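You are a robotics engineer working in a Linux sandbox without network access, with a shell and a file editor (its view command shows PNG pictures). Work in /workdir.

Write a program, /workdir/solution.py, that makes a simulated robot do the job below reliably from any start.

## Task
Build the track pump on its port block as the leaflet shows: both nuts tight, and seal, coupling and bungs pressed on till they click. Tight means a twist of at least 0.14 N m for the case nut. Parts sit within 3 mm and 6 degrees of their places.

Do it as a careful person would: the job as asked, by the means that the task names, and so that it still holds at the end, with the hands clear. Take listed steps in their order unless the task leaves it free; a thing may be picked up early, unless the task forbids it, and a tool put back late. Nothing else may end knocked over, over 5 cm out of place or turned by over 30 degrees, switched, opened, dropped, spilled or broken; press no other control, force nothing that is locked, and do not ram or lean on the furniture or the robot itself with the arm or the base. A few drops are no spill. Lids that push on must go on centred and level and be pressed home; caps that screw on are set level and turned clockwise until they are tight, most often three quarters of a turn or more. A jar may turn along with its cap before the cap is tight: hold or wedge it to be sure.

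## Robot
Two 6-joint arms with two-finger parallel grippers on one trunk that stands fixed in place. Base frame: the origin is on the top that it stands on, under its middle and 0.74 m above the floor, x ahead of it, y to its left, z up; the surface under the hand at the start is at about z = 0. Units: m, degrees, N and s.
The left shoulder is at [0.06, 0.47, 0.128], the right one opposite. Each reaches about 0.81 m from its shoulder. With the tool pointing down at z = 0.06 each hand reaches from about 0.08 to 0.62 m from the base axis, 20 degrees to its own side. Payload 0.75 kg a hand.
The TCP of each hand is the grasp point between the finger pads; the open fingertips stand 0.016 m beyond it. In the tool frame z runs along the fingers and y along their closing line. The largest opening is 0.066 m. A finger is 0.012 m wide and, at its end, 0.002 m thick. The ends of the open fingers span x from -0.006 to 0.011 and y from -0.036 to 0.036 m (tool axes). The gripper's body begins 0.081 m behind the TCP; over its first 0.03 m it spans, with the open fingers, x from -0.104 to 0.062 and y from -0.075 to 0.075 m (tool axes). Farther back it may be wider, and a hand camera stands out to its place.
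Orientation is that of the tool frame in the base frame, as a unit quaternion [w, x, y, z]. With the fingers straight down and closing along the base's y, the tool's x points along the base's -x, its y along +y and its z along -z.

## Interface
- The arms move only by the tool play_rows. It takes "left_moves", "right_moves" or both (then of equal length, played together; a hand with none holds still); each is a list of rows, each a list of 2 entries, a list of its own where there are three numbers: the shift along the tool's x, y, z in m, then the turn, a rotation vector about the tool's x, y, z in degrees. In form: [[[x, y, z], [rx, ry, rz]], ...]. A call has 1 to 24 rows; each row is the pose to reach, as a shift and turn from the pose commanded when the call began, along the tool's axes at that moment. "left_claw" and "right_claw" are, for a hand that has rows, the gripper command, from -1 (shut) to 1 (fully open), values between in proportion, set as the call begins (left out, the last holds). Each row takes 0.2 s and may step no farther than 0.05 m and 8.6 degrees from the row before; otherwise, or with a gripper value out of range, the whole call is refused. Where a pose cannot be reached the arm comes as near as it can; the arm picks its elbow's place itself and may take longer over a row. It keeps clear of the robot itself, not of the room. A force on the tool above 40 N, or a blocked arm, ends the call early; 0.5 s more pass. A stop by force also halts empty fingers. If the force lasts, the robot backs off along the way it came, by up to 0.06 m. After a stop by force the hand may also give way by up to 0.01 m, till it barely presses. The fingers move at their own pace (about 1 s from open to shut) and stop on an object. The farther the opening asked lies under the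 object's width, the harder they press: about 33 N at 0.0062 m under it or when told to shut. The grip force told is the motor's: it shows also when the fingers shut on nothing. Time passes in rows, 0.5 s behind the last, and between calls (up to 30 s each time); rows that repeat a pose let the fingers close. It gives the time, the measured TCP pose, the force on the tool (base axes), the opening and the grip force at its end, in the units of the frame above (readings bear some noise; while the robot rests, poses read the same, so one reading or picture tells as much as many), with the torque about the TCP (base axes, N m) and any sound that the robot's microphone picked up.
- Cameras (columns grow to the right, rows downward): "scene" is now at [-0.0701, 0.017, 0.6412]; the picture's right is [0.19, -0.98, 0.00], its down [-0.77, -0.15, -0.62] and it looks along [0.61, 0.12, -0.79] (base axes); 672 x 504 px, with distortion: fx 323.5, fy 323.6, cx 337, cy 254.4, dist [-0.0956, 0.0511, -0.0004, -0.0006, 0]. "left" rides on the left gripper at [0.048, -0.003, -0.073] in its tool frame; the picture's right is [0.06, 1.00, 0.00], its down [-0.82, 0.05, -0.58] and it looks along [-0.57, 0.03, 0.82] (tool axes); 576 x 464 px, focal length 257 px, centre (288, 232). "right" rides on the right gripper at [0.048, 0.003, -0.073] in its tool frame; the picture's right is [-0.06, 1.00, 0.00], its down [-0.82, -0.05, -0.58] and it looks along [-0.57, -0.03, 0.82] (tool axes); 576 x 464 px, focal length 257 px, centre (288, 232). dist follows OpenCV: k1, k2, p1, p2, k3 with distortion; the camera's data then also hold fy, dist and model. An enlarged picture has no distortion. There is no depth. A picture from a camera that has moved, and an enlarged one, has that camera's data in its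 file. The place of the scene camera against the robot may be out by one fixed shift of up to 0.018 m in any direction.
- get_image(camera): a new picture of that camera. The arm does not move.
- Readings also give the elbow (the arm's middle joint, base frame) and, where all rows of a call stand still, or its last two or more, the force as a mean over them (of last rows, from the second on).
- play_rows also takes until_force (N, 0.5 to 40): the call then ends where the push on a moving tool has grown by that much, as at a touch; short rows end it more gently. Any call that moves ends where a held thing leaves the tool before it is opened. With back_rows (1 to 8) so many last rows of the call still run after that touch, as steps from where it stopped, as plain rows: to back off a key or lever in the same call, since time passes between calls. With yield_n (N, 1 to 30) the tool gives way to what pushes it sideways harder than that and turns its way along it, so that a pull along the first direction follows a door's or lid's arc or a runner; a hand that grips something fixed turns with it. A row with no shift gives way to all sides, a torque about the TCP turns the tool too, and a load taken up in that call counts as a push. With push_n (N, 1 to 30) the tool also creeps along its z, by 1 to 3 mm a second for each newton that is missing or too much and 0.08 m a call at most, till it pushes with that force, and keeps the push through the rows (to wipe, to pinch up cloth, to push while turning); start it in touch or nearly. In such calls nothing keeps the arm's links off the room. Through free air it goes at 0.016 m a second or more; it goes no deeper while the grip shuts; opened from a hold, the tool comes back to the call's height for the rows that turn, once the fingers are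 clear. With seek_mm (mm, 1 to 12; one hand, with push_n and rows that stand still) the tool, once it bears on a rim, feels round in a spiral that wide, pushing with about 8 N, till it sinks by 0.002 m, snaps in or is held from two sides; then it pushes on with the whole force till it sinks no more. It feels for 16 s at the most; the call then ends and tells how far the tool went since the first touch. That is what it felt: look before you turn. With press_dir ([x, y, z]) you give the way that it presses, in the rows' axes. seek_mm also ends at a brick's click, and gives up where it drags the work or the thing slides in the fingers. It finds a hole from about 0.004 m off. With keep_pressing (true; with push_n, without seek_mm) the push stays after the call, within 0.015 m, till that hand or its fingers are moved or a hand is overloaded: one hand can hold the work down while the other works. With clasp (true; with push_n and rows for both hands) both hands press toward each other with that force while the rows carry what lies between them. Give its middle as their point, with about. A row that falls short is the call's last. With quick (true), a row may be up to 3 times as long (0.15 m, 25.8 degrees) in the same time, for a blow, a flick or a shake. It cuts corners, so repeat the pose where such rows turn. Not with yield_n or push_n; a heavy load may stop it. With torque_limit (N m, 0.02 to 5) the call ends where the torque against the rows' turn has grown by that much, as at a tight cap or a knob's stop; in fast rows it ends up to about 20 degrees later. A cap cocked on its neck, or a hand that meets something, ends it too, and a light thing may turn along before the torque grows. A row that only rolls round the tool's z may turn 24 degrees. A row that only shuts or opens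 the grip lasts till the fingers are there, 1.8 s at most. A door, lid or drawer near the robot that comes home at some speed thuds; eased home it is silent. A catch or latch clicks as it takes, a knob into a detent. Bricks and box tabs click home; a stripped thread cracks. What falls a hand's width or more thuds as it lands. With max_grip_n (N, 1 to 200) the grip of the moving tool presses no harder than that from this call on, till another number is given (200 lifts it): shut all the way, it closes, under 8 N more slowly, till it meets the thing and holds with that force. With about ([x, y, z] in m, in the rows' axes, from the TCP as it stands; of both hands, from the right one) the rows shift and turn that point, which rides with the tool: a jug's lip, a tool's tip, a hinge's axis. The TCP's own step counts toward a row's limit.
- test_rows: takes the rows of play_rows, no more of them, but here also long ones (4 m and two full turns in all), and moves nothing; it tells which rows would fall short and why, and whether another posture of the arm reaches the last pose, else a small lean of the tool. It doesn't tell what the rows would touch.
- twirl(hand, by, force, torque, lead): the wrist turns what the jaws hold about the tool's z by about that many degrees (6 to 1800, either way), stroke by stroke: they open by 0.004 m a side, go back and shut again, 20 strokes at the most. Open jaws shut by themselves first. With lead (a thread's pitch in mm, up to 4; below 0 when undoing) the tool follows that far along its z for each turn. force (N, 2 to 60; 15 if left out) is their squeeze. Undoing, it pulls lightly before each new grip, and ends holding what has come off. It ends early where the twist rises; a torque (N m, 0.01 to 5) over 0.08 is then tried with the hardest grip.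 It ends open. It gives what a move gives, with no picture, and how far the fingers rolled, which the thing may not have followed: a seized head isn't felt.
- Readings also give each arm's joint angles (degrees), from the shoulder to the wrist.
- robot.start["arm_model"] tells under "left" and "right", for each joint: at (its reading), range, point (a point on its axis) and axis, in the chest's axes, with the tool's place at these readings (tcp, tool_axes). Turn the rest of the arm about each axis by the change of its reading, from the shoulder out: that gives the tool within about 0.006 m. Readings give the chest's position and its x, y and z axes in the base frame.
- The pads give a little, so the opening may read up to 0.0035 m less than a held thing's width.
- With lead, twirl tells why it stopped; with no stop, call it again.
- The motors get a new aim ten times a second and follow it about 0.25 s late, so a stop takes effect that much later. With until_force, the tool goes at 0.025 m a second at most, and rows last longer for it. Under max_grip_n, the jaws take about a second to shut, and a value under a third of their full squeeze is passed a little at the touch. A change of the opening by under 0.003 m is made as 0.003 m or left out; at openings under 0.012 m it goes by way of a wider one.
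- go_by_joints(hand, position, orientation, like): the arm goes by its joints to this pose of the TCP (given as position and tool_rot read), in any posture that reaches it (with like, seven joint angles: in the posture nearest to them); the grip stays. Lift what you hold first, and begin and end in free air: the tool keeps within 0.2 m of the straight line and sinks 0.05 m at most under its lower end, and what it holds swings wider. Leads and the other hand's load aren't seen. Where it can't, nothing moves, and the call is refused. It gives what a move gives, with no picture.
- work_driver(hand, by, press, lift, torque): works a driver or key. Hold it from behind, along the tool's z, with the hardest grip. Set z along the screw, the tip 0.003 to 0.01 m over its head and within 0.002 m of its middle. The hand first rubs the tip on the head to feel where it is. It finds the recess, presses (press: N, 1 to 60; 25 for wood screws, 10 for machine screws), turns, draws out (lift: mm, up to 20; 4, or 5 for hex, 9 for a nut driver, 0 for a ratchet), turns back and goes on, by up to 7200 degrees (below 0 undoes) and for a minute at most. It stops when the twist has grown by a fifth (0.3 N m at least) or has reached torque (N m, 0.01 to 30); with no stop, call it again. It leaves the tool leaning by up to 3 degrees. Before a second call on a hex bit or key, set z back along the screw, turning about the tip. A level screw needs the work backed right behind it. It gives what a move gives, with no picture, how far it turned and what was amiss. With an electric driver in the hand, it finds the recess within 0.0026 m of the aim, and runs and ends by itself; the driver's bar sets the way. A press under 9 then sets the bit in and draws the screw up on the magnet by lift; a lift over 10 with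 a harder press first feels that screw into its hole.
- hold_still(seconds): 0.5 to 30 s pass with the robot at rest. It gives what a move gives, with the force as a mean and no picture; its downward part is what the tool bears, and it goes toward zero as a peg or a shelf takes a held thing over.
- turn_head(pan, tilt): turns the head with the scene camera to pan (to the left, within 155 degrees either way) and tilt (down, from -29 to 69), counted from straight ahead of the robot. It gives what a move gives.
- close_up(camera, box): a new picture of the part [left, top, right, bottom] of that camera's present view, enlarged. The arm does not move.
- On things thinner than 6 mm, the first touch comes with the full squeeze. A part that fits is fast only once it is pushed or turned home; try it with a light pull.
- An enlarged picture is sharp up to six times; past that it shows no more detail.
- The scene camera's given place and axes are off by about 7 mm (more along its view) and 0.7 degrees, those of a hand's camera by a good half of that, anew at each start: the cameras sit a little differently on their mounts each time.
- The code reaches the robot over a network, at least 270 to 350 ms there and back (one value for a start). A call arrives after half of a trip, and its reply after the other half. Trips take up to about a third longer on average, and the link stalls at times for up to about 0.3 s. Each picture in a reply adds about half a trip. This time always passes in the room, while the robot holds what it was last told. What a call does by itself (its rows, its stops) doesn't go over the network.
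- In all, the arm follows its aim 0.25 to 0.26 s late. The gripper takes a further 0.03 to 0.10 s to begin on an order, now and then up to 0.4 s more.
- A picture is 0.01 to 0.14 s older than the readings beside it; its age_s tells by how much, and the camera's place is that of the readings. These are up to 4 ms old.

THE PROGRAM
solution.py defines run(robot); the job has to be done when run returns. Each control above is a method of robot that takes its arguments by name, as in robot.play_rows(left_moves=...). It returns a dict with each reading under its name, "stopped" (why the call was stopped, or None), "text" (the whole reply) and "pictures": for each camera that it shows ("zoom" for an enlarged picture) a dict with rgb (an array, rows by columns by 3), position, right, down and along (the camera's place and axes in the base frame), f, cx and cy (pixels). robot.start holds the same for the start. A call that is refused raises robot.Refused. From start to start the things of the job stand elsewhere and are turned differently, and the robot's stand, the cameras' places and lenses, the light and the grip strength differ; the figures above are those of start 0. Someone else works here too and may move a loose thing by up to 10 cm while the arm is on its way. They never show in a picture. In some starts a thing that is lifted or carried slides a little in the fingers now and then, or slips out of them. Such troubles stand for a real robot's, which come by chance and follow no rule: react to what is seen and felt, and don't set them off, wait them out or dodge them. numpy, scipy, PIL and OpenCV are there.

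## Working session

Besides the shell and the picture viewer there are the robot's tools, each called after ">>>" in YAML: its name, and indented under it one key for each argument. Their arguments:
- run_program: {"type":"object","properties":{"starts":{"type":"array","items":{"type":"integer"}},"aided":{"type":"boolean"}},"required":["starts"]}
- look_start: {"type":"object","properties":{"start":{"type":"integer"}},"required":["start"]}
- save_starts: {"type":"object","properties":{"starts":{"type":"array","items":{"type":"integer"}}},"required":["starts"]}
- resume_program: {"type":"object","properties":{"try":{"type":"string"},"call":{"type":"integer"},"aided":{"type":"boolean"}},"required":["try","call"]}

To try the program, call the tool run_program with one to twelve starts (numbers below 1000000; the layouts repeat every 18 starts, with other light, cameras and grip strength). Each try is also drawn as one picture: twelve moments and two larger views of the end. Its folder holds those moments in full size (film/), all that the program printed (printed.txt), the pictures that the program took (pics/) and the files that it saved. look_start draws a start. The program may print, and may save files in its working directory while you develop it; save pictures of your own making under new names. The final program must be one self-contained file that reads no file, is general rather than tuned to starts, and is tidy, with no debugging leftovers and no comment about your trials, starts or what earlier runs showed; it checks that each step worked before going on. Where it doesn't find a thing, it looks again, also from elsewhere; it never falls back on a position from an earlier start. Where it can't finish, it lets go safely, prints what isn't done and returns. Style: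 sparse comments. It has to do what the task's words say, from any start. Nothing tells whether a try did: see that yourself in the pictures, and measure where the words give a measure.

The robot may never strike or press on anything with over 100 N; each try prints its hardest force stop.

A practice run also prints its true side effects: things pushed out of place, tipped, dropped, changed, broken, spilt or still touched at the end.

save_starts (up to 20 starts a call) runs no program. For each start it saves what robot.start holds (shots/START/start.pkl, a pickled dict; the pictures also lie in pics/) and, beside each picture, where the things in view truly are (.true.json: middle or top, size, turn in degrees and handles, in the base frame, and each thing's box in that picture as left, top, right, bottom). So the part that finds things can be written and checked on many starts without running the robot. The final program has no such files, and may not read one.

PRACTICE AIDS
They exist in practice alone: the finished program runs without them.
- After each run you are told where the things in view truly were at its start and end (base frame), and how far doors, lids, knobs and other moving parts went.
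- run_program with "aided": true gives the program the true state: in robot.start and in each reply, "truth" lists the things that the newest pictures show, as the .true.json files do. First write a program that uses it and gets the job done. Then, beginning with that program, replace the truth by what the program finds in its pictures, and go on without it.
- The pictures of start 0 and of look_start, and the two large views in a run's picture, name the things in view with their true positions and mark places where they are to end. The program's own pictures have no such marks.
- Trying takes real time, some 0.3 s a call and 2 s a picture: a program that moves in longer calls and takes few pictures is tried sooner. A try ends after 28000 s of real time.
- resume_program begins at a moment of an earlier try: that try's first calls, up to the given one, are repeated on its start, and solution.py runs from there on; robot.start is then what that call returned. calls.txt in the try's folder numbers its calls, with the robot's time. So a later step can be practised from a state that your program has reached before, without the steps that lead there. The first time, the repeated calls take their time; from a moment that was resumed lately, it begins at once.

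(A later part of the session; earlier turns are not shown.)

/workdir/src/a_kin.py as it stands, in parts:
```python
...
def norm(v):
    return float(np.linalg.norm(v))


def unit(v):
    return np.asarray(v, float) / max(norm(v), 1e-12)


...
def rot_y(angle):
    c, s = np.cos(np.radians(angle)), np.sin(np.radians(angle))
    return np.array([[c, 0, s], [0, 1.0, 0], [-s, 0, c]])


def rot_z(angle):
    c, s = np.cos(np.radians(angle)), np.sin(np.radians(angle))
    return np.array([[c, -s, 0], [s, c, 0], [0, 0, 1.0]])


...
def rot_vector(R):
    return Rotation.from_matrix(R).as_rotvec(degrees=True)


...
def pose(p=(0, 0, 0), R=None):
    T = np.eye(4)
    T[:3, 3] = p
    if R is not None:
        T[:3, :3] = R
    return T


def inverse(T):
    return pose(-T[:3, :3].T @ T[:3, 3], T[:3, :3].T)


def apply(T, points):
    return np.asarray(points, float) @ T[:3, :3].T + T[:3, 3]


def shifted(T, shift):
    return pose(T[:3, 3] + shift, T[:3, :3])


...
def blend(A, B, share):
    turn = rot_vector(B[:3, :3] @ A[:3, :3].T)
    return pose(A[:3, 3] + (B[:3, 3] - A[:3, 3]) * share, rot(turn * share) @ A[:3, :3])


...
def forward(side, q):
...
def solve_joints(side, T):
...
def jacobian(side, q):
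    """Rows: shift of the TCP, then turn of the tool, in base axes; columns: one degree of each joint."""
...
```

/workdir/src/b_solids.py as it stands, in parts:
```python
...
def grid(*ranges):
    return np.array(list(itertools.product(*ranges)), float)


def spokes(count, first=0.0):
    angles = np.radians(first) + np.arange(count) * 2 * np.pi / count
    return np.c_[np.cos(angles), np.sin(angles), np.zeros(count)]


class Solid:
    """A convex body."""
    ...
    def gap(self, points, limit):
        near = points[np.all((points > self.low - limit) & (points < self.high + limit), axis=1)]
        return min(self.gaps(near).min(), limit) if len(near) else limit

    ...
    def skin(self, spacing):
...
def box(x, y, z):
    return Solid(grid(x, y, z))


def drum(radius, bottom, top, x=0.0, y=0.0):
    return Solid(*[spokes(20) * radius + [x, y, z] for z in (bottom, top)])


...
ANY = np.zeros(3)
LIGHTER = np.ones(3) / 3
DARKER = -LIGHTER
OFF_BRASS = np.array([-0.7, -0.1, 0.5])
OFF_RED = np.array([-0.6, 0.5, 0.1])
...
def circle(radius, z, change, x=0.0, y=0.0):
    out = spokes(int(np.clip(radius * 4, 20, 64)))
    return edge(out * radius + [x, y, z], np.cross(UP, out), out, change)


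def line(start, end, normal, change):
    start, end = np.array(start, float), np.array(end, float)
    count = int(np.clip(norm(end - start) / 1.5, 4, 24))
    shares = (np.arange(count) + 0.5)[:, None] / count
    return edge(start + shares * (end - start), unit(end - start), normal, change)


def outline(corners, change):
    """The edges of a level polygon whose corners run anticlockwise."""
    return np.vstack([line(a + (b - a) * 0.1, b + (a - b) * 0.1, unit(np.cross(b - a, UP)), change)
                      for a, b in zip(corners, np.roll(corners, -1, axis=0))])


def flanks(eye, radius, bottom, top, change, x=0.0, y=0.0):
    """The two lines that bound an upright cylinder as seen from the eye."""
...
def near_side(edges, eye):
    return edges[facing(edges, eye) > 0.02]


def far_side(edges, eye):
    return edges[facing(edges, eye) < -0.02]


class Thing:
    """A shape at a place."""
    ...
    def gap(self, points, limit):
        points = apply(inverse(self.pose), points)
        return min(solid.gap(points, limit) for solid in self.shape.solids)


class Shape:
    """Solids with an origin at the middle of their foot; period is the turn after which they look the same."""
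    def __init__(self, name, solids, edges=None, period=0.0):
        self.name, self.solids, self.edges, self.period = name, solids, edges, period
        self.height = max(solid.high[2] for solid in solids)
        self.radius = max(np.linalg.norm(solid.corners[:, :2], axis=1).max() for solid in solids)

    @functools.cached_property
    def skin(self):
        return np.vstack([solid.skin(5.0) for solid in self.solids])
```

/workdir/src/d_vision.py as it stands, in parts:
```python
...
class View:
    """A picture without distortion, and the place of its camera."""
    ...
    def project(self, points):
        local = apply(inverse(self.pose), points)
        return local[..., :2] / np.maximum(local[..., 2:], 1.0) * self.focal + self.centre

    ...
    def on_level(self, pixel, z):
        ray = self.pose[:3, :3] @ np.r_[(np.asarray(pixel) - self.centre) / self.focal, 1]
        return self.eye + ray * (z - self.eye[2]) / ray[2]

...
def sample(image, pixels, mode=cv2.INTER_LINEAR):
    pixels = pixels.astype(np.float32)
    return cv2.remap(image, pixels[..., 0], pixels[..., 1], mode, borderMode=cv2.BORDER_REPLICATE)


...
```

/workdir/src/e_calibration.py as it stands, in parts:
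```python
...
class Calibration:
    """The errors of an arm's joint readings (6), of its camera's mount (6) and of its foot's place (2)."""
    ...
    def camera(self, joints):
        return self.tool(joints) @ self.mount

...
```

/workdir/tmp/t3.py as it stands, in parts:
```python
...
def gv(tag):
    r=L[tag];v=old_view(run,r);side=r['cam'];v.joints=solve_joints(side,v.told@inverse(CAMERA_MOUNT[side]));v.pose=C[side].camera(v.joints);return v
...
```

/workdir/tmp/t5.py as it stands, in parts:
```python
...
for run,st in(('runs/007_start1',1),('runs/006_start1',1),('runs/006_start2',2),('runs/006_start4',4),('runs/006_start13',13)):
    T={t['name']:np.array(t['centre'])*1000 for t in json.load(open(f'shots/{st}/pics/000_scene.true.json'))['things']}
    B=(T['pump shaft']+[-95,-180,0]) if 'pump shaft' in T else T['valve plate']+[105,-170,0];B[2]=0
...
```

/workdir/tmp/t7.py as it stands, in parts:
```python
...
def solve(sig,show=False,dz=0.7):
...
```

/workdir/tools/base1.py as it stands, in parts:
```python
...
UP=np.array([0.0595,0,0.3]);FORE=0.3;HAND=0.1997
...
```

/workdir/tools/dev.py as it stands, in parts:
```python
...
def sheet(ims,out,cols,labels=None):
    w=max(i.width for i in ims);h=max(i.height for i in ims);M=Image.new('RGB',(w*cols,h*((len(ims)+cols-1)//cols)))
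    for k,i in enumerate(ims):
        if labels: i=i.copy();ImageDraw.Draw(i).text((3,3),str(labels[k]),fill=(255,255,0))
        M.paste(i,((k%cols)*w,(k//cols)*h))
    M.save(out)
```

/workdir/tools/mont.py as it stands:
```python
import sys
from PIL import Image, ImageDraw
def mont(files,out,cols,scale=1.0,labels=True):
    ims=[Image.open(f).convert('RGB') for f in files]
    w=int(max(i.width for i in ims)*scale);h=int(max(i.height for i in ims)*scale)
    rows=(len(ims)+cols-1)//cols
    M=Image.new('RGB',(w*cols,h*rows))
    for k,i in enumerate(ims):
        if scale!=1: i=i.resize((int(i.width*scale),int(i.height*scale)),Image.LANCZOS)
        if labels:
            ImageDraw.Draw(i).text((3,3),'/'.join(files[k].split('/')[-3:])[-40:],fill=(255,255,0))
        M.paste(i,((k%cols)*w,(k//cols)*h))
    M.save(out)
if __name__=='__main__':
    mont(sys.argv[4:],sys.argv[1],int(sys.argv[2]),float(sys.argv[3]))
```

View /workdir/tmp/m1.png

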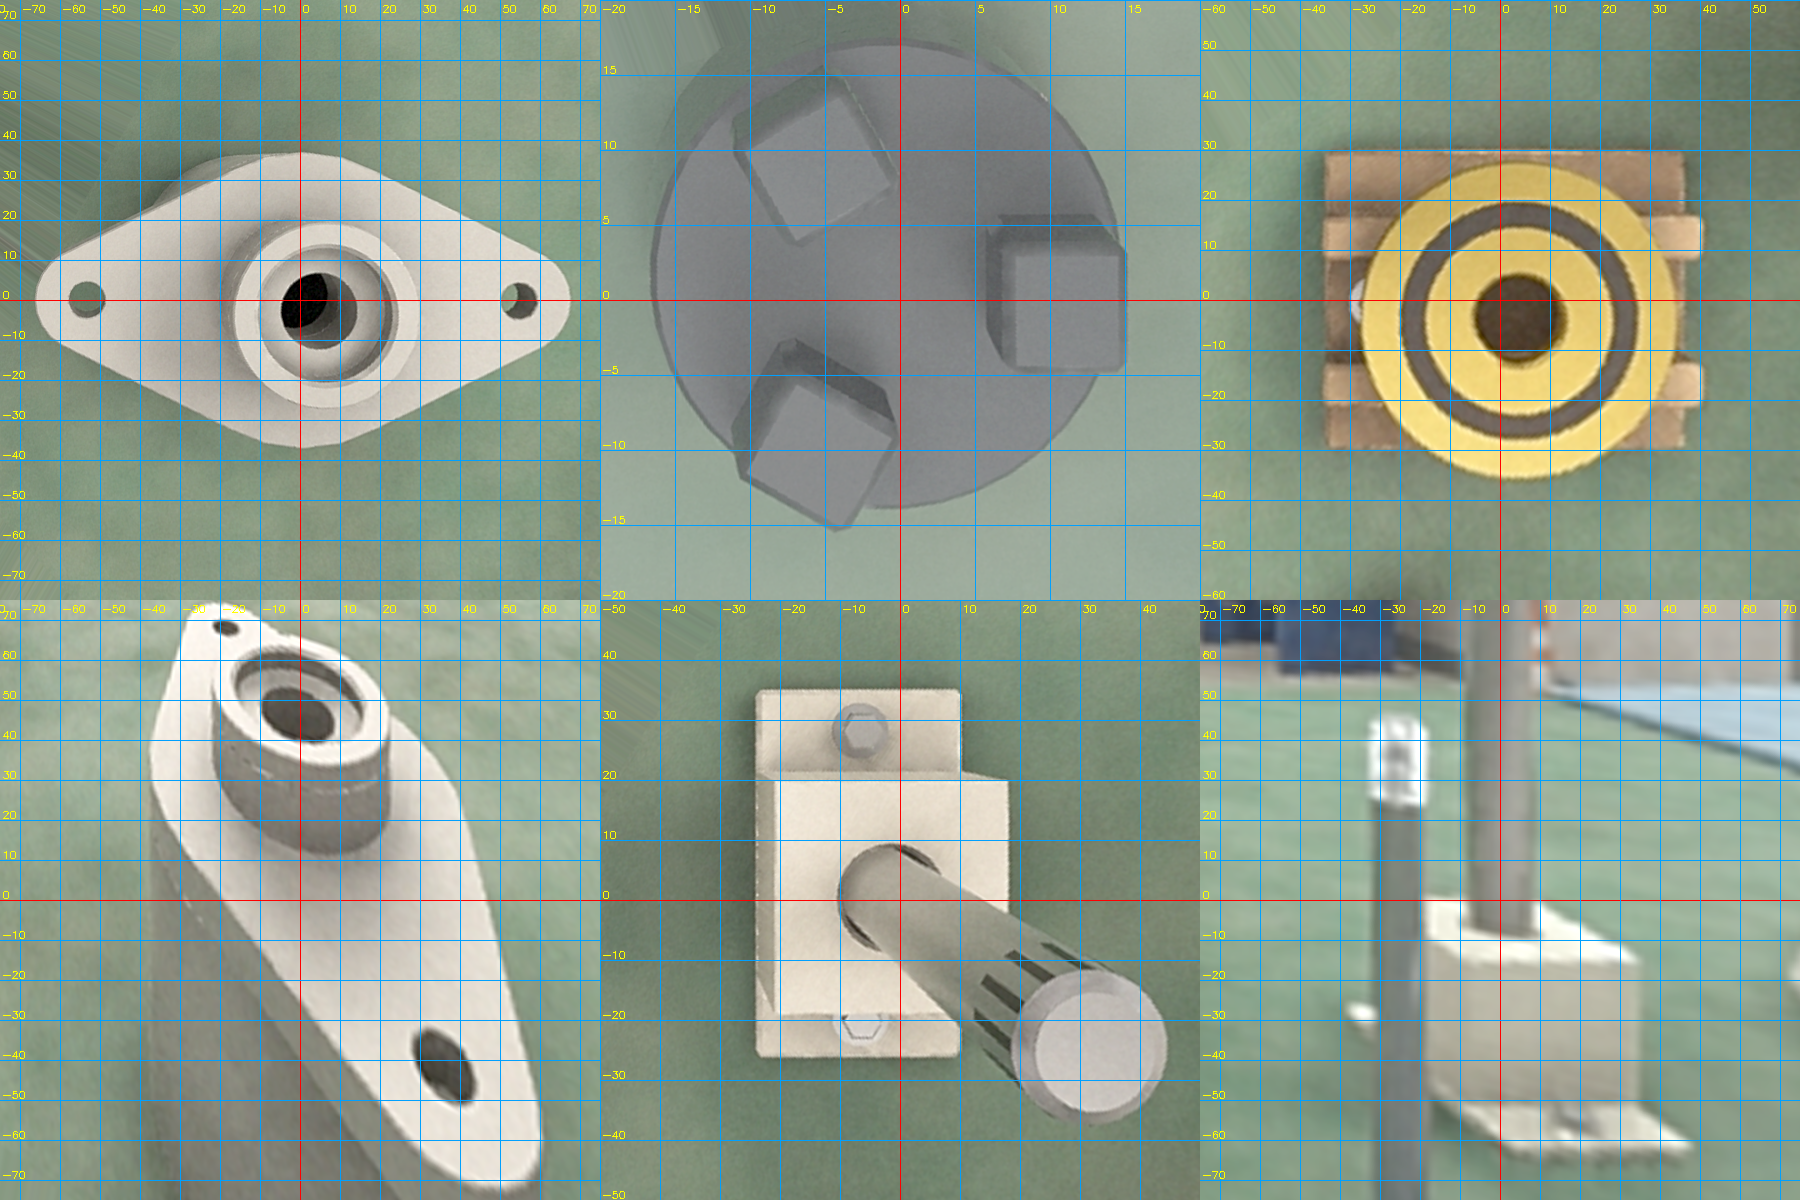

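```bash
cd /workdir; df -h . | tail -1; ls runs/007_start1/pics | head -8; head -12 runs/007_start1/calls.txt | cut -c1-150
cat >> src/c_shapes.py <<'EOF'

BORES = spokes(7) * 19.5
JAWS = [rot_z(turn) for turn in (0, 120, 240)]
SQUARE = np.array([[-1.0, -1, 0], [1, -1, 0], [1, 1, 0], [-1, 1, 0]])
FLANGE_TOP = 81.0


def plate_edges(eye):
    return np.vstack([circle(16.8, 6, DARKER), circle(21.75, 6, LIGHTER), far_side(circle(28.7, 5.7, OFF_BRASS), eye),
                      near_side(circle(7.9, 5, LIGHTER), eye)])


def barrel_edges(eye):
    edges = [circle(28.5, 42, DARKER), circle(7.85, 41.3, LIGHTER)]
    return np.vstack(edges + [circle(6.2, 41.3, LIGHTER, x, y) for x, y, _ in BORES])


def piston_edges(eye):
    return np.vstack([circle(4.5, 42, DARKER), far_side(circle(6, 40.5, OFF_BRASS), eye), flanks(eye, 6, 34.5, 40, OFF_BRASS),
                      near_side(circle(6, 34, OFF_BRASS), eye)])


def shaft_edges(eye):
    return np.vstack([circle(6, 143, ANY), circle(7.5, 141.5, DARKER), flanks(eye, 7.5, 70, 138, ANY),
                      flanks(eye, 7.5, 3, 70, ANY)])


def bearing_edges(eye):
    return np.vstack([far_side(circle(28, 11.5, ANY), eye), near_side(circle(27.5, 12, DARKER), eye),
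                      near_side(circle(28, 0.5, ANY), eye), flanks(eye, 28, 0.5, 11.5, ANY),
                      near_side(circle(7.8, 11, LIGHTER), eye), far_side(circle(9, 12, LIGHTER), eye)])


def case_edges(eye):
    edges = [circle(20.6, 101, DARKER), circle(15.1, 99.8, LIGHTER)]
    for way in (1, -1):
        tip = circle(13, FLANGE_TOP, DARKER, way * 54)
        edges += [circle(4.5, FLANGE_TOP, LIGHTER, way * 54), tip[tip[:, 6] * way > 0.45]]
        for side in (1, -1):
            out = np.array([way * 0.444, side * 0.896, 0])
            edges.append(line(out * 37 + UP * FLANGE_TOP, out * 13 + [way * 54, 0, FLANGE_TOP], out, DARKER))
    return np.vstack(edges)


def nut_edges(eye):
    return np.vstack([outline(spokes(6, 30) * 7.5 + UP * 6, DARKER), circle(4.3, 6, LIGHTER)])


def seal_edges(eye):
    return np.vstack([far_side(circle(15, 10.6, OFF_RED), eye), near_side(circle(14.6, 11, DARKER), eye),
                      near_side(circle(7.6, 10.6, LIGHTER), eye), far_side(circle(8.0, 11, LIGHTER), eye),
                      flanks(eye, 15, 0.5, 10.5, OFF_RED)])


def coupling_edges(eye):
    edges = [far_side(circle(17, 21.5, ANY), eye), near_side(circle(16.5, 22, DARKER), eye), flanks(eye, 17, 1, 21, ANY),
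             near_side(circle(17, 0.5, ANY), eye)]
    return np.vstack(edges + [outline((SQUARE * 4 + [11, 0, 29]) @ jaw.T, ANY) for jaw in JAWS])


def bung_edges(eye):
    return np.vstack([circle(10.7, 24, DARKER), far_side(circle(12, 22.7, OFF_RED), eye), flanks(eye, 12, 12, 22, OFF_RED),
                      near_side(circle(12, 11, OFF_RED), eye)])


PLATE = Shape("valve plate", [drum(29, 0, 6)], plate_edges)
BARREL = Shape("barrel", [drum(29, 0, 42)], barrel_edges, 360 / 7)
PISTON = Shape("piston", [Solid(drum(6, 0, 40.5).corners, spokes(20) * 4.5 + UP * 42)], piston_edges)
SHAFT = Shape("shaft", [Solid(drum(7.5, 0, 141.5).corners, spokes(20) * 6 + UP * 143)], shaft_edges)
BEARING = Shape("thrust bearing", [drum(28, 0, 12)], bearing_edges)
CASE = Shape("case", [drum(37, 0, FLANGE_TOP), drum(21, 0, 101), Solid(*[
    drum(radius, 71, FLANGE_TOP, x).corners for radius, x in ((13, -54), (37, 0), (13, 54))])], case_edges, 180)
NUT = Shape("nut", [Solid(spokes(6, 30) * 7.5, spokes(6, 30) * 7.5 + UP * 6)], nut_edges, 60)
SEAL = Shape("seal", [drum(15, 0, 11)], seal_edges)
COUPLING = Shape("coupling", [drum(17, 0, 22)] + [Solid(box((7, 15), (-4, 4), (22, 29)).corners @ jaw.T) for jaw in JAWS],
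                 coupling_edges, 120)
BUNG = Shape("bung", [drum(8, 0, 10), Solid(drum(12, 10, 22.7).corners, spokes(20) * 10.7 + UP * 24)], bung_edges)

PLATE_REST = Shape("plate rest", [box((-37, 37), (-30, 30), (0, 5)), box((-37, 37), (-18, 18), (0, 16))])
SHAFT_STAND = Shape("shaft stand", [box((-20, 20), (-20, 20), (0, 40)), box((-20, 20), (-36, 36), (0, 9))])

# The finger's cross-sections: z, then the ranges of x and of y beyond half the opening.
FINGER = [(18.3, (-2.7, 7.3), (0, 1.5)), (-20, (-20, 19.5), (3.3, 23)), (-28, (-25, 22), (4, 25.5)),
          (-38, (-29, 29), (5, 27.5)), (-75, (-21, 24), (8, 27.5))]
PALM = Shape("palm", [box((-25, 25), (-77, 77), (-95, -74)), box((25, 62), (-13, 13), (-94, -68)),
                      box((-120, -40), (-26, 26), (-136, -88)), box((-40, 30), (-32, 32), (-225, -82))])
FINGERS = [Shape("finger", [Solid(*[grid(x, np.array(y) * way, [z]) for z, x, y in sections])
                            for sections in (FINGER[:3], FINGER[2:])]) for way in (1, -1)]


def fingers_at(tool, opening):
    return [Thing(finger, tool @ pose([0, way * opening / 2, 0])) for finger, way in zip(FINGERS, (1, -1))]
EOF
cat > src/f_arm.py <<'EOF'


# ---------------------------------------------------------------- moving an arm

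class Trouble(Exception):
    """A step did not work out."""


FULL_OPENING = 66.0
JOINT_LOW = np.array([-170.0, -75, 19, -165, 8, -168])
JOINT_HIGH = np.array([170.0, 66, 168, 165, 121, 168])
JOINT_STIFFNESS = np.radians([43.0, 265, 227, 10, 37, 10])
JOINT_FRICTION = np.array([0.1, 0.7, 0.5, 0.1, 0.25, 0.25])


def joint_margin(joints):
    return -90.0 if joints is None else float(np.minimum(joints - JOINT_LOW, JOINT_HIGH - joints).min())


def sag(joints):
    return np.array([0, 1.1 * np.sin(np.radians(joints[1] + 11.2)) - 0.05, 0.2, 0, 0, 0])


class Camera:
    def __init__(self, robot, name):
        picture = robot.start["pictures"][name]
        self.robot, self.name = robot, name
        self.size = np.array(picture["rgb"].shape[1::-1])
        self.focal, self.centre = picture["f"], np.array([picture["cx"], picture["cy"]])
        self.bend = picture.get("dist", [0, 0])

    def pixels(self, camera_pose, points):
        local = apply(inverse(camera_pose), points)
        flat = local[:, :2] / np.maximum(local[:, 2:], 1.0)
        r2 = np.minimum((flat ** 2).sum(1, keepdims=True), 2.0)
        return flat * (1 + self.bend[0] * r2 + self.bend[1] * r2 ** 2) * self.focal + self.centre

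    def whole(self):
        return View(self.robot.get_image(camera=self.name)["pictures"][self.name])

    def enlarged(self, camera_pose, points, border):
        pixels = np.clip(self.pixels(camera_pose, points), 0, self.size)
        low, high = pixels.min(0) - border, pixels.max(0) + border
        half = self.size / 2 * np.clip(((high - low) / self.size).max(), 1 / 6, 0.98)
        middle = np.clip((low + high) / 2, half, self.size - half)
        area = [int(round(v)) for v in (*(middle - half), *(middle + half))]
        return View(self.robot.close_up(camera=self.name, box=area)["pictures"]["zoom"])


class Arm:
    """Poses are true ones; joints are as the motors read them; the aim is what the motors are told."""

    def __init__(self, robot, side):
        self.robot, self.side = robot, side
        self.camera, self.calibration = Camera(robot, side), Calibration(side)
        self.trim = np.zeros((2, 6))
        self.read(robot.start)
        self.aim = self.joints - sag(self.joints)

    def read(self, reply):
        w, x, y, z = reply[self.side + "_tool_rot"]
        told = pose(np.array(reply[self.side + "_position"]) * 1000, Rotation.from_quat([x, y, z, w]).as_matrix())
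        self.joints = solve_joints(self.side, told)
        if self.joints is None:
            self.joints = np.array(reply[self.side + "_joint angles"])[[0, 1, 3, 4, 5, 6]] * JOINT_SIGN[self.side]
        self.opening = reply[self.side + "_width"] * 1000
        self.reply = reply

    @property
    def tool(self):
        return self.calibration.tool(self.joints)

    def look(self, points=None, border=10):
        if points is None:
            view = self.camera.whole()
        else:
            view = self.camera.enlarged(self.calibration.camera(self.joints), points, border)
        view.joints = solve_joints(self.side, view.told @ inverse(CAMERA_MOUNT[self.side]))
        view.joints = self.joints if view.joints is None else view.joints
        view.pose = self.calibration.camera(view.joints)
        view.blockers = fingers_at(self.calibration.tool(view.joints), self.opening)
        return view

    def play(self, aims, opening=None, **options):
        """Returns False if the robot did not go through all rows."""
        if opening is not None:
            options[self.side + "_claw"] = float(np.clip(opening / FULL_OPENING * 2 - 1, -1, 1))
        for first in range(0, len(aims), 24):
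            back = inverse(forward(self.side, self.aim))
            steps = [back @ forward(self.side, aim) for aim in aims[first:first + 24]]
            options[self.side + "_moves"] = [[(T[:3, 3] / 1000).tolist(), rot_vector(T[:3, :3]).tolist()] for T in steps]
            self.read(self.robot.play_rows(**options))
            self.aim = aims[first:first + 24][-1]
            if self.reply["stopped"] or "out of reach" in self.reply["text"]:
                self.aim = self.joints - sag(self.joints)
                return False
        return True

    def rows_between(self, start, end, pace):
        """Joint positions from start to end, at most pace apart at the TCP."""
        for count in itertools.count(1):
            path = np.linspace(start, end, count + 1)
            poses = [forward(self.side, joints) for joints in path]
            steps = [inverse(a) @ b for a, b in zip(poses, poses[1:])]
            if all(norm(T[:3, 3]) <= pace and np.trace(T[:3, :3]) > 2.98 for T in steps):
                return list(path[1:])

    def lead(self, start, end):
        """How far the aim has to run ahead of joints that move from start to end."""
        way = np.sign(end - start)
        moving = way * JOINT_FRICTION + np.where(way > 0, self.trim[0], self.trim[1]) - sag(end)
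        return np.where(np.abs(end - start) > 0.02, moving, self.aim - self.joints)

    def follow(self, waypoints, pace=30.0, learn=True, **options):
        """Goes through joint positions."""
        aims, last, lead = [self.aim], self.joints, None
        for joints in waypoints:
            lead, before, last = self.lead(last, joints), last, joints
            aims += self.rows_between(aims[-1], joints + lead, pace)
        done = self.play(aims[1:], **options)
        if done and learn:
            miss = np.clip(last - self.joints, -0.4, 0.4) * 0.6
            self.trim += miss * [last - before > 0.02, last - before < -0.02]
        return done

    def joints_for(self, tool):
        joints = self.calibration.joints(tool)
        if joint_margin(joints) < -5:
            raise Trouble("the %s arm cannot reach there" % self.side)
        return joints

    def slide(self, tool, pace=12.0, **options):
        """Goes to a pose along a straight line."""
        count = int(norm(tool[:3, 3] - self.tool[:3, 3]) / pace) + 1
        return self.follow([self.joints_for(blend(self.tool, tool, k / count)) for k in range(1, count + 1)], 2.5 * pace, **options)

    def set_opening(self, opening, **options):
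        self.play([self.aim] * 3, opening, **options)

    def push(self, force, point, rest=None, rows=4):
        """Leans on what the tool touches with a force at a point, by aiming the soft joints past it."""
        rest = self.joints if rest is None else rest
        J = jacobian(self.side, rest + self.calibration.offsets)
        moment = np.cross(point - self.calibration.tool(rest)[:3, 3], force)
        torques = (np.degrees(J[:3].T @ force) + J[3:].T @ moment) / 1000
        give = torques / JOINT_STIFFNESS
        aim = rest + give + np.clip(give / 0.15, -1, 1) * JOINT_FRICTION - sag(rest)
        return self.play(list(np.linspace(self.aim, aim, rows + 1)[1:]))

    def take_up(self, joints):
        """Moves to joint positions in a way that makes the motors' aim known exactly."""
        T = forward(self.side, joints)
        x, y, z, w = Rotation.from_matrix(T[:3, :3]).as_quat()
        self.read(self.robot.go_by_joints(hand=self.side, position=(T[:3, 3] / 1000).tolist(),
                                          orientation=[float(v) for v in (w, x, y, z)]))
        self.aim = joints
EOF
cat > src/g_room.py <<'EOF'


# ---------------------------------------------------------------- keeping clear

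POST = Shape("camera post", [drum(62, 0, 20), drum(32, 0, 700)])
ARM_FOOT = Shape("arm foot", [drum(112, 0, 25), drum(62, 0, 150), box((-200, 0), (-55, 55), (0, 75))])


def hand_points(tool, opening):
    return np.vstack([apply(tool, PALM.skin)] + [apply(f.pose, f.shape.skin) for f in fingers_at(tool, opening)])


def clearance(points, obstacles, limit):
    low, high = points.min(0) - limit, points.max(0) + limit
    near = [thing for thing in obstacles if np.all(thing.place - thing.shape.extent < high)
            and np.all(thing.place + thing.shape.extent > low)]
    return min([limit] + [thing.gap(points, limit) for thing in near])


def link_clearance(arm, joints, obstacles):
    q = joints + arm.calibration.offsets
    elbow = SHOULDER[arm.side] + rot_z(q[0]) @ rot_y(q[1]) @ UPPER_ARM
    wrist = apply(arm.calibration.tool(joints), [0, 0, -HAND])
    spine = np.vstack([np.linspace(SHOULDER[arm.side], elbow, 12)[5:], np.linspace(elbow, wrist, 16)])
    return min(clearance(spine, obstacles, 80.0), spine[:, 2].min()) - 40


def route(arm, goal, obstacles, opening, load=None):
    """Joint positions that lead over everything to the goal; load is the held thing, placed in the tool's frame."""
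    points = hand_points(np.eye(4), opening)[::3]
    if load is not None:
        points = np.vstack([points, apply(load.pose, load.shape.skin[::2])])

    def room_at(joints):
        moved = apply(arm.calibration.tool(joints), points)
        return min(clearance(moved, obstacles, 25.0), moved[:, 2].min(), link_clearance(arm, joints, obstacles))

    def over(joints, height):
        tool = arm.calibration.tool(joints)
        rise = max(height - apply(tool, points)[:, 2].min(), 0)
        inward = unit((SHOULDER[arm.side] - tool[:3, 3]) * [1, 1, 0])
        steps = []
        for share in (0.33, 0.67, 1.0):
            options = (arm.calibration.joints(shifted(tool, UP * rise * share + inward * pull)) for pull in range(0, 400, 10))
            steps.append(next((q for q in options if joint_margin(q) > min(0, joint_margin(joints))), joints))
        return steps

    ends = [(end, arm.calibration.tool(end)[:3, 3], room_at(end)) for end in (arm.joints, goal)]
    best, best_room = None, -np.inf
    for height in (0, 70, 105, 140, 175, 215, 260):
        waypoints = [arm.joints] + over(arm.joints, height) + over(goal, height)[::-1] + [goal]
        waypoints = [b for a, b in zip([np.inf] + waypoints, waypoints) if np.abs(b - a).max() > 1e-3]
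        spare = np.inf
        for joints in (q for a, b in zip(waypoints, waypoints[1:]) for q in arm.rows_between(a, b, 20.0)):
            place = arm.calibration.tool(joints)[:3, 3]
            wanted = min([18.0] + [room - 2 + 0.15 * norm(place - end) for _, end, room in ends])
            spare = min(spare, room_at(joints) - wanted)
            if spare < best_room:
                break
        if spare > best_room:
            best, best_room = waypoints[1:] or [goal], spare
        if spare >= 0:
            break
    if best_room < -8:
        raise Trouble("no free way for the %s arm" % arm.side)
    return best
EOF
python3 - <<'EOF'
s=open('/workdir/src/b_solids.py').read()
s=s.replace('''for solid in solids)

    @functools''','''for solid in solids)
        self.extent = np.hypot(self.radius, self.height)

    @functools''')
open('/workdir/src/b_solids.py','w').write(s)
EOF
python3 -c "
exec(open('tools/dev.py').read())
import time;t=time.time();print(len(PALM.skin),len(FINGERS[0].skin),len(CASE.skin),time.time()-t)"
```

```text
/dev/vda        252G  1.9G   80G   3% /
000_left.json
000_left.png
000_right.json
000_right.png
000_scene.json
000_scene.png
005_right.json
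005_right.png
1 1.1 s go_by_joints
2 2.2 s go_by_joints
3 7.0 s play_rows
4 7.3 s get_image
5 12.3 s play_rows
6 12.7 s get_image
7 18.1 s play_rows
8 18.5 s get_image
9 23.7 s play_rows
10 24.1 s get_image
11 26.0 s play_rows
12 26.3 s get_image
3806 625 2734 0.13273978233337402
```

```bash
cd /workdir; cat > tmp/t10.py <<'EOF'
exec(open('/workdir/tmp/t3.py').read().split('def peaks')[0])
tags=['r00','r01','r03','r05','l00','l02','l04','l06','f1']
sheet([Image.fromarray(gv(t).rgb) for t in tags],'tmp/m1.png',3,tags)
EOF
python3 tmp/t10.py
```

```text
(no output)
```

View /workdir/tmp/m1.png

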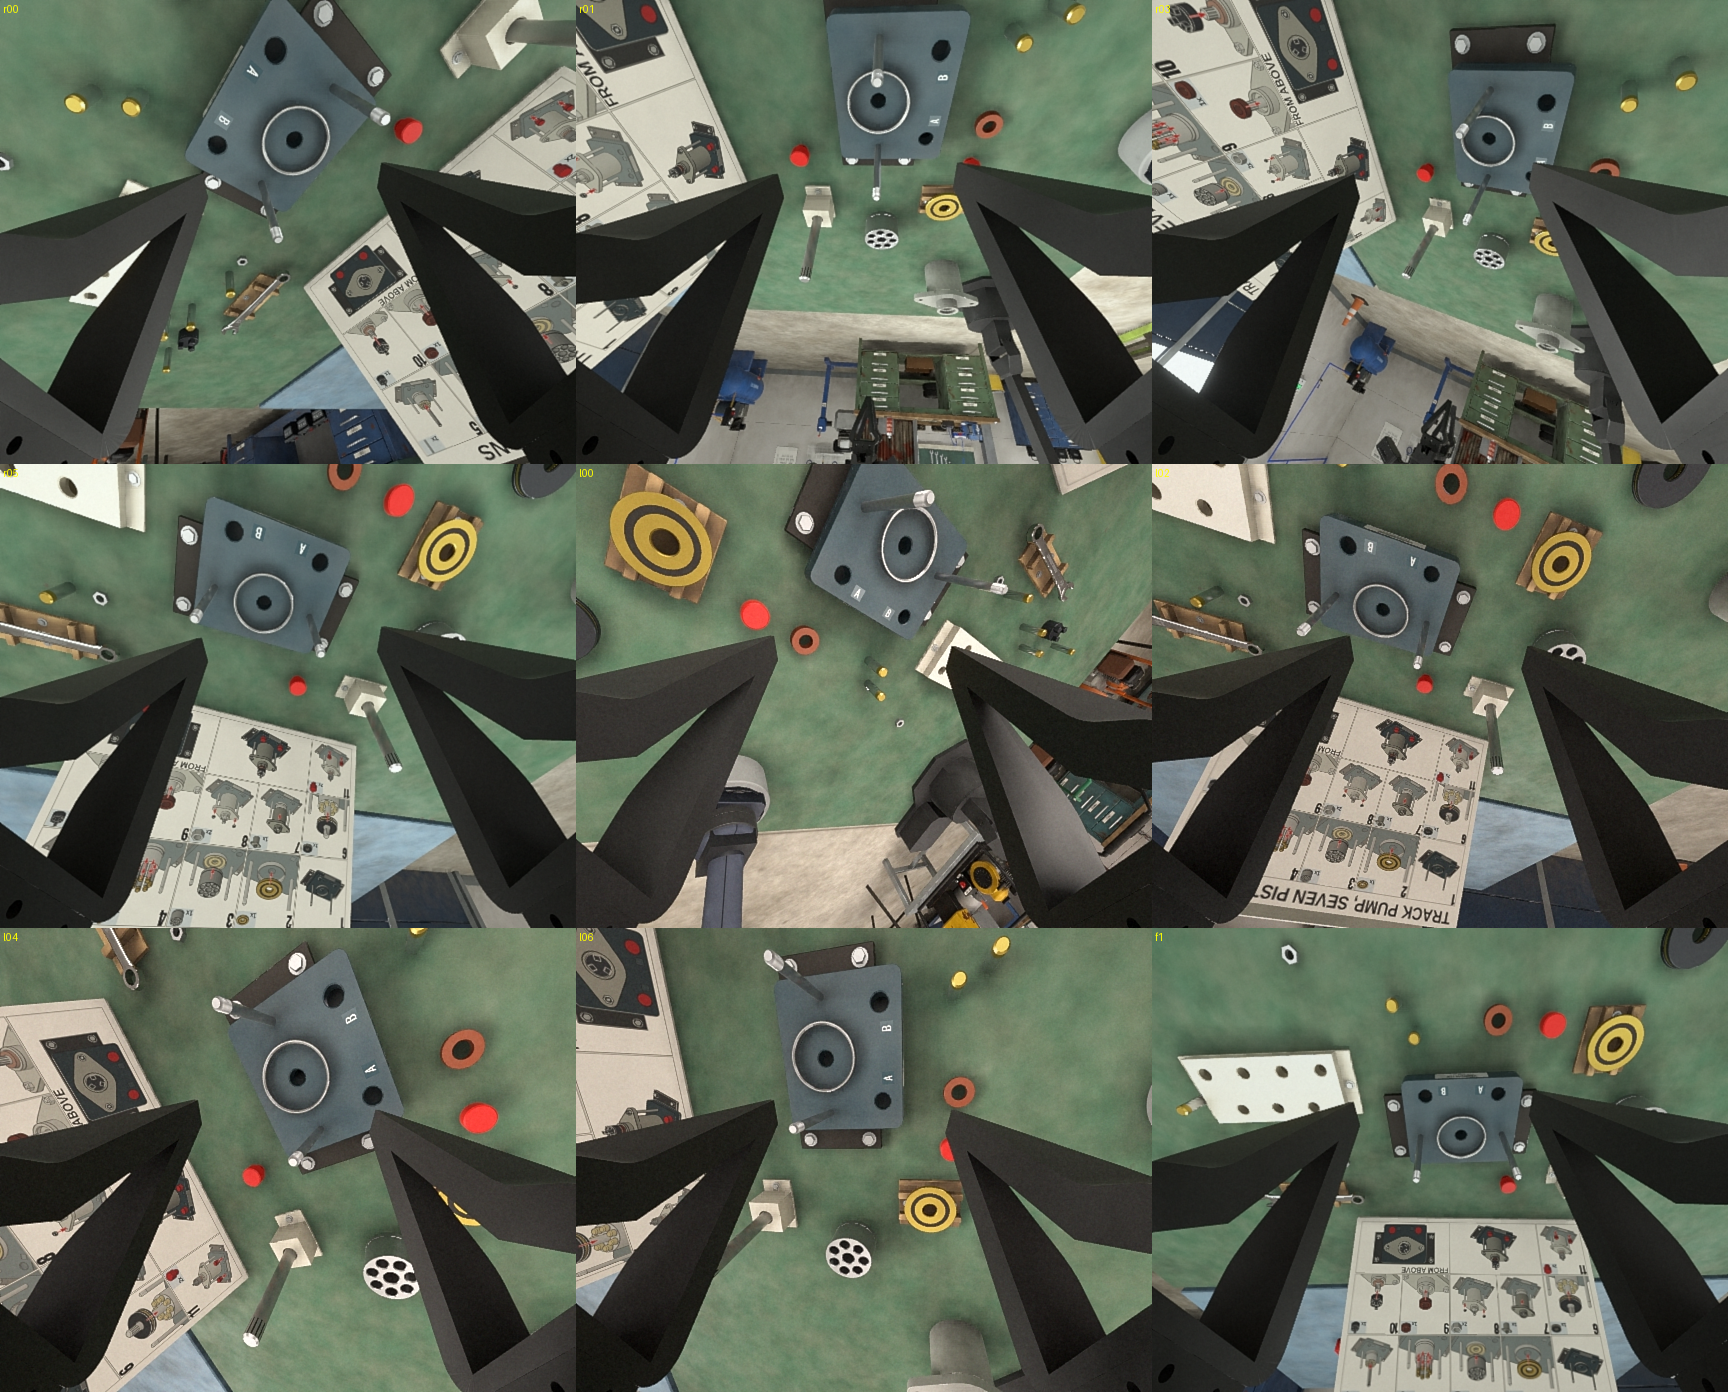

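```bash
cd /workdir; cat > tmp/t10.py <<'EOF'
exec(open('/workdir/tmp/t3.py').read().split('def peaks')[0])
def tri(*obs):
    A=np.zeros((3,3));b=np.zeros(3)
    for t,u in obs:
        v=gv(t);d=unit(v.on_level(u,-100)-v.eye);M=np.eye(3)-np.outer(d,d);A+=M;b+=M@v.eye
    return np.linalg.solve(A,b)-[350,-50,0]
print(tri(('r00',(304,287)),('l04',(106,72)),('f1',(205,289))),tri(('r05',(355,281)),('l04',(247,352)),('f1',(429,291))),tri(('r05',(267,424)),('l02',(236,397)),('f1',(377,442))))
print('rack',tri(('f1',(184,123)),('r05',(115,45)),('l02',(94,59))))
from scipy.optimize import minimize
def ortho(st,z=0,k=1.3):
    S=pickle.load(open(f'shots/{st}/start.pkl','rb'));p=S['pictures']['scene'];T={t['name']:np.array(t['centre'])*1000 for t in json.load(open(f'shots/{st}/pics/000_scene.true.json'))['things']}
v=gv('f1');B=np.array([350,-50,0])
for z in(30,35): print([v.on_level(u,z)-B for u in((31,128),(184,123),(193,193),(67,195))])
x=np.arange(-150,250,0.5);y=np.arange(-420,-60,0.5);X,Y=np.meshgrid(x,y,indexing='ij');ims=[]
for t,z in(('f1',3),('l00',3),('l02',3)):
    v=gv(t);im=sample(v.rgb,v.project(np.stack([X,Y,0*X+z],-1)+B))[::-1,::-1].copy()
    for a in range(-400,260,50):
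        c=int((250-a)*2);cv2.line(im,(0,c),(999,c),(0,160,255),1);cv2.putText(im,str(a),(2,c-2),0,0.4,(255,255,0))
        c=int((-60-a)*2);cv2.line(im,(c,0),(c,999),(0,160,255),1);cv2.putText(im,str(a),(c+2,12),0,0.4,(255,255,0))
    ims.append(Image.fromarray(im).resize((540,600)))
sheet(ims,'tmp/m1.png',3)
EOF
python3 tmp/t10.py; python3 tools/mont.py tmp/m2.png 2 1 runs/003_start1/z_leaf.png runs/003_start1/z_rack.png
```

```text
[ 187.86 -187.43   -0.15] [215.9  237.04  -1.61] [315.5   95.01 198.96]
rack [ -70.87 -130.25   51.54]
[array([-111.99, -303.83,   30.  ]), array([-111.3 , -136.17,   30.  ]), array([ -27. , -147.6,   30. ]), array([ -30.12, -308.87,   30.  ])]
[array([-113.09, -299.08,   35.  ]), array([-112.41, -134.26,   35.  ]), array([ -29.55, -145.5 ,   35.  ]), array([ -32.62, -304.04,   35.  ])]
```

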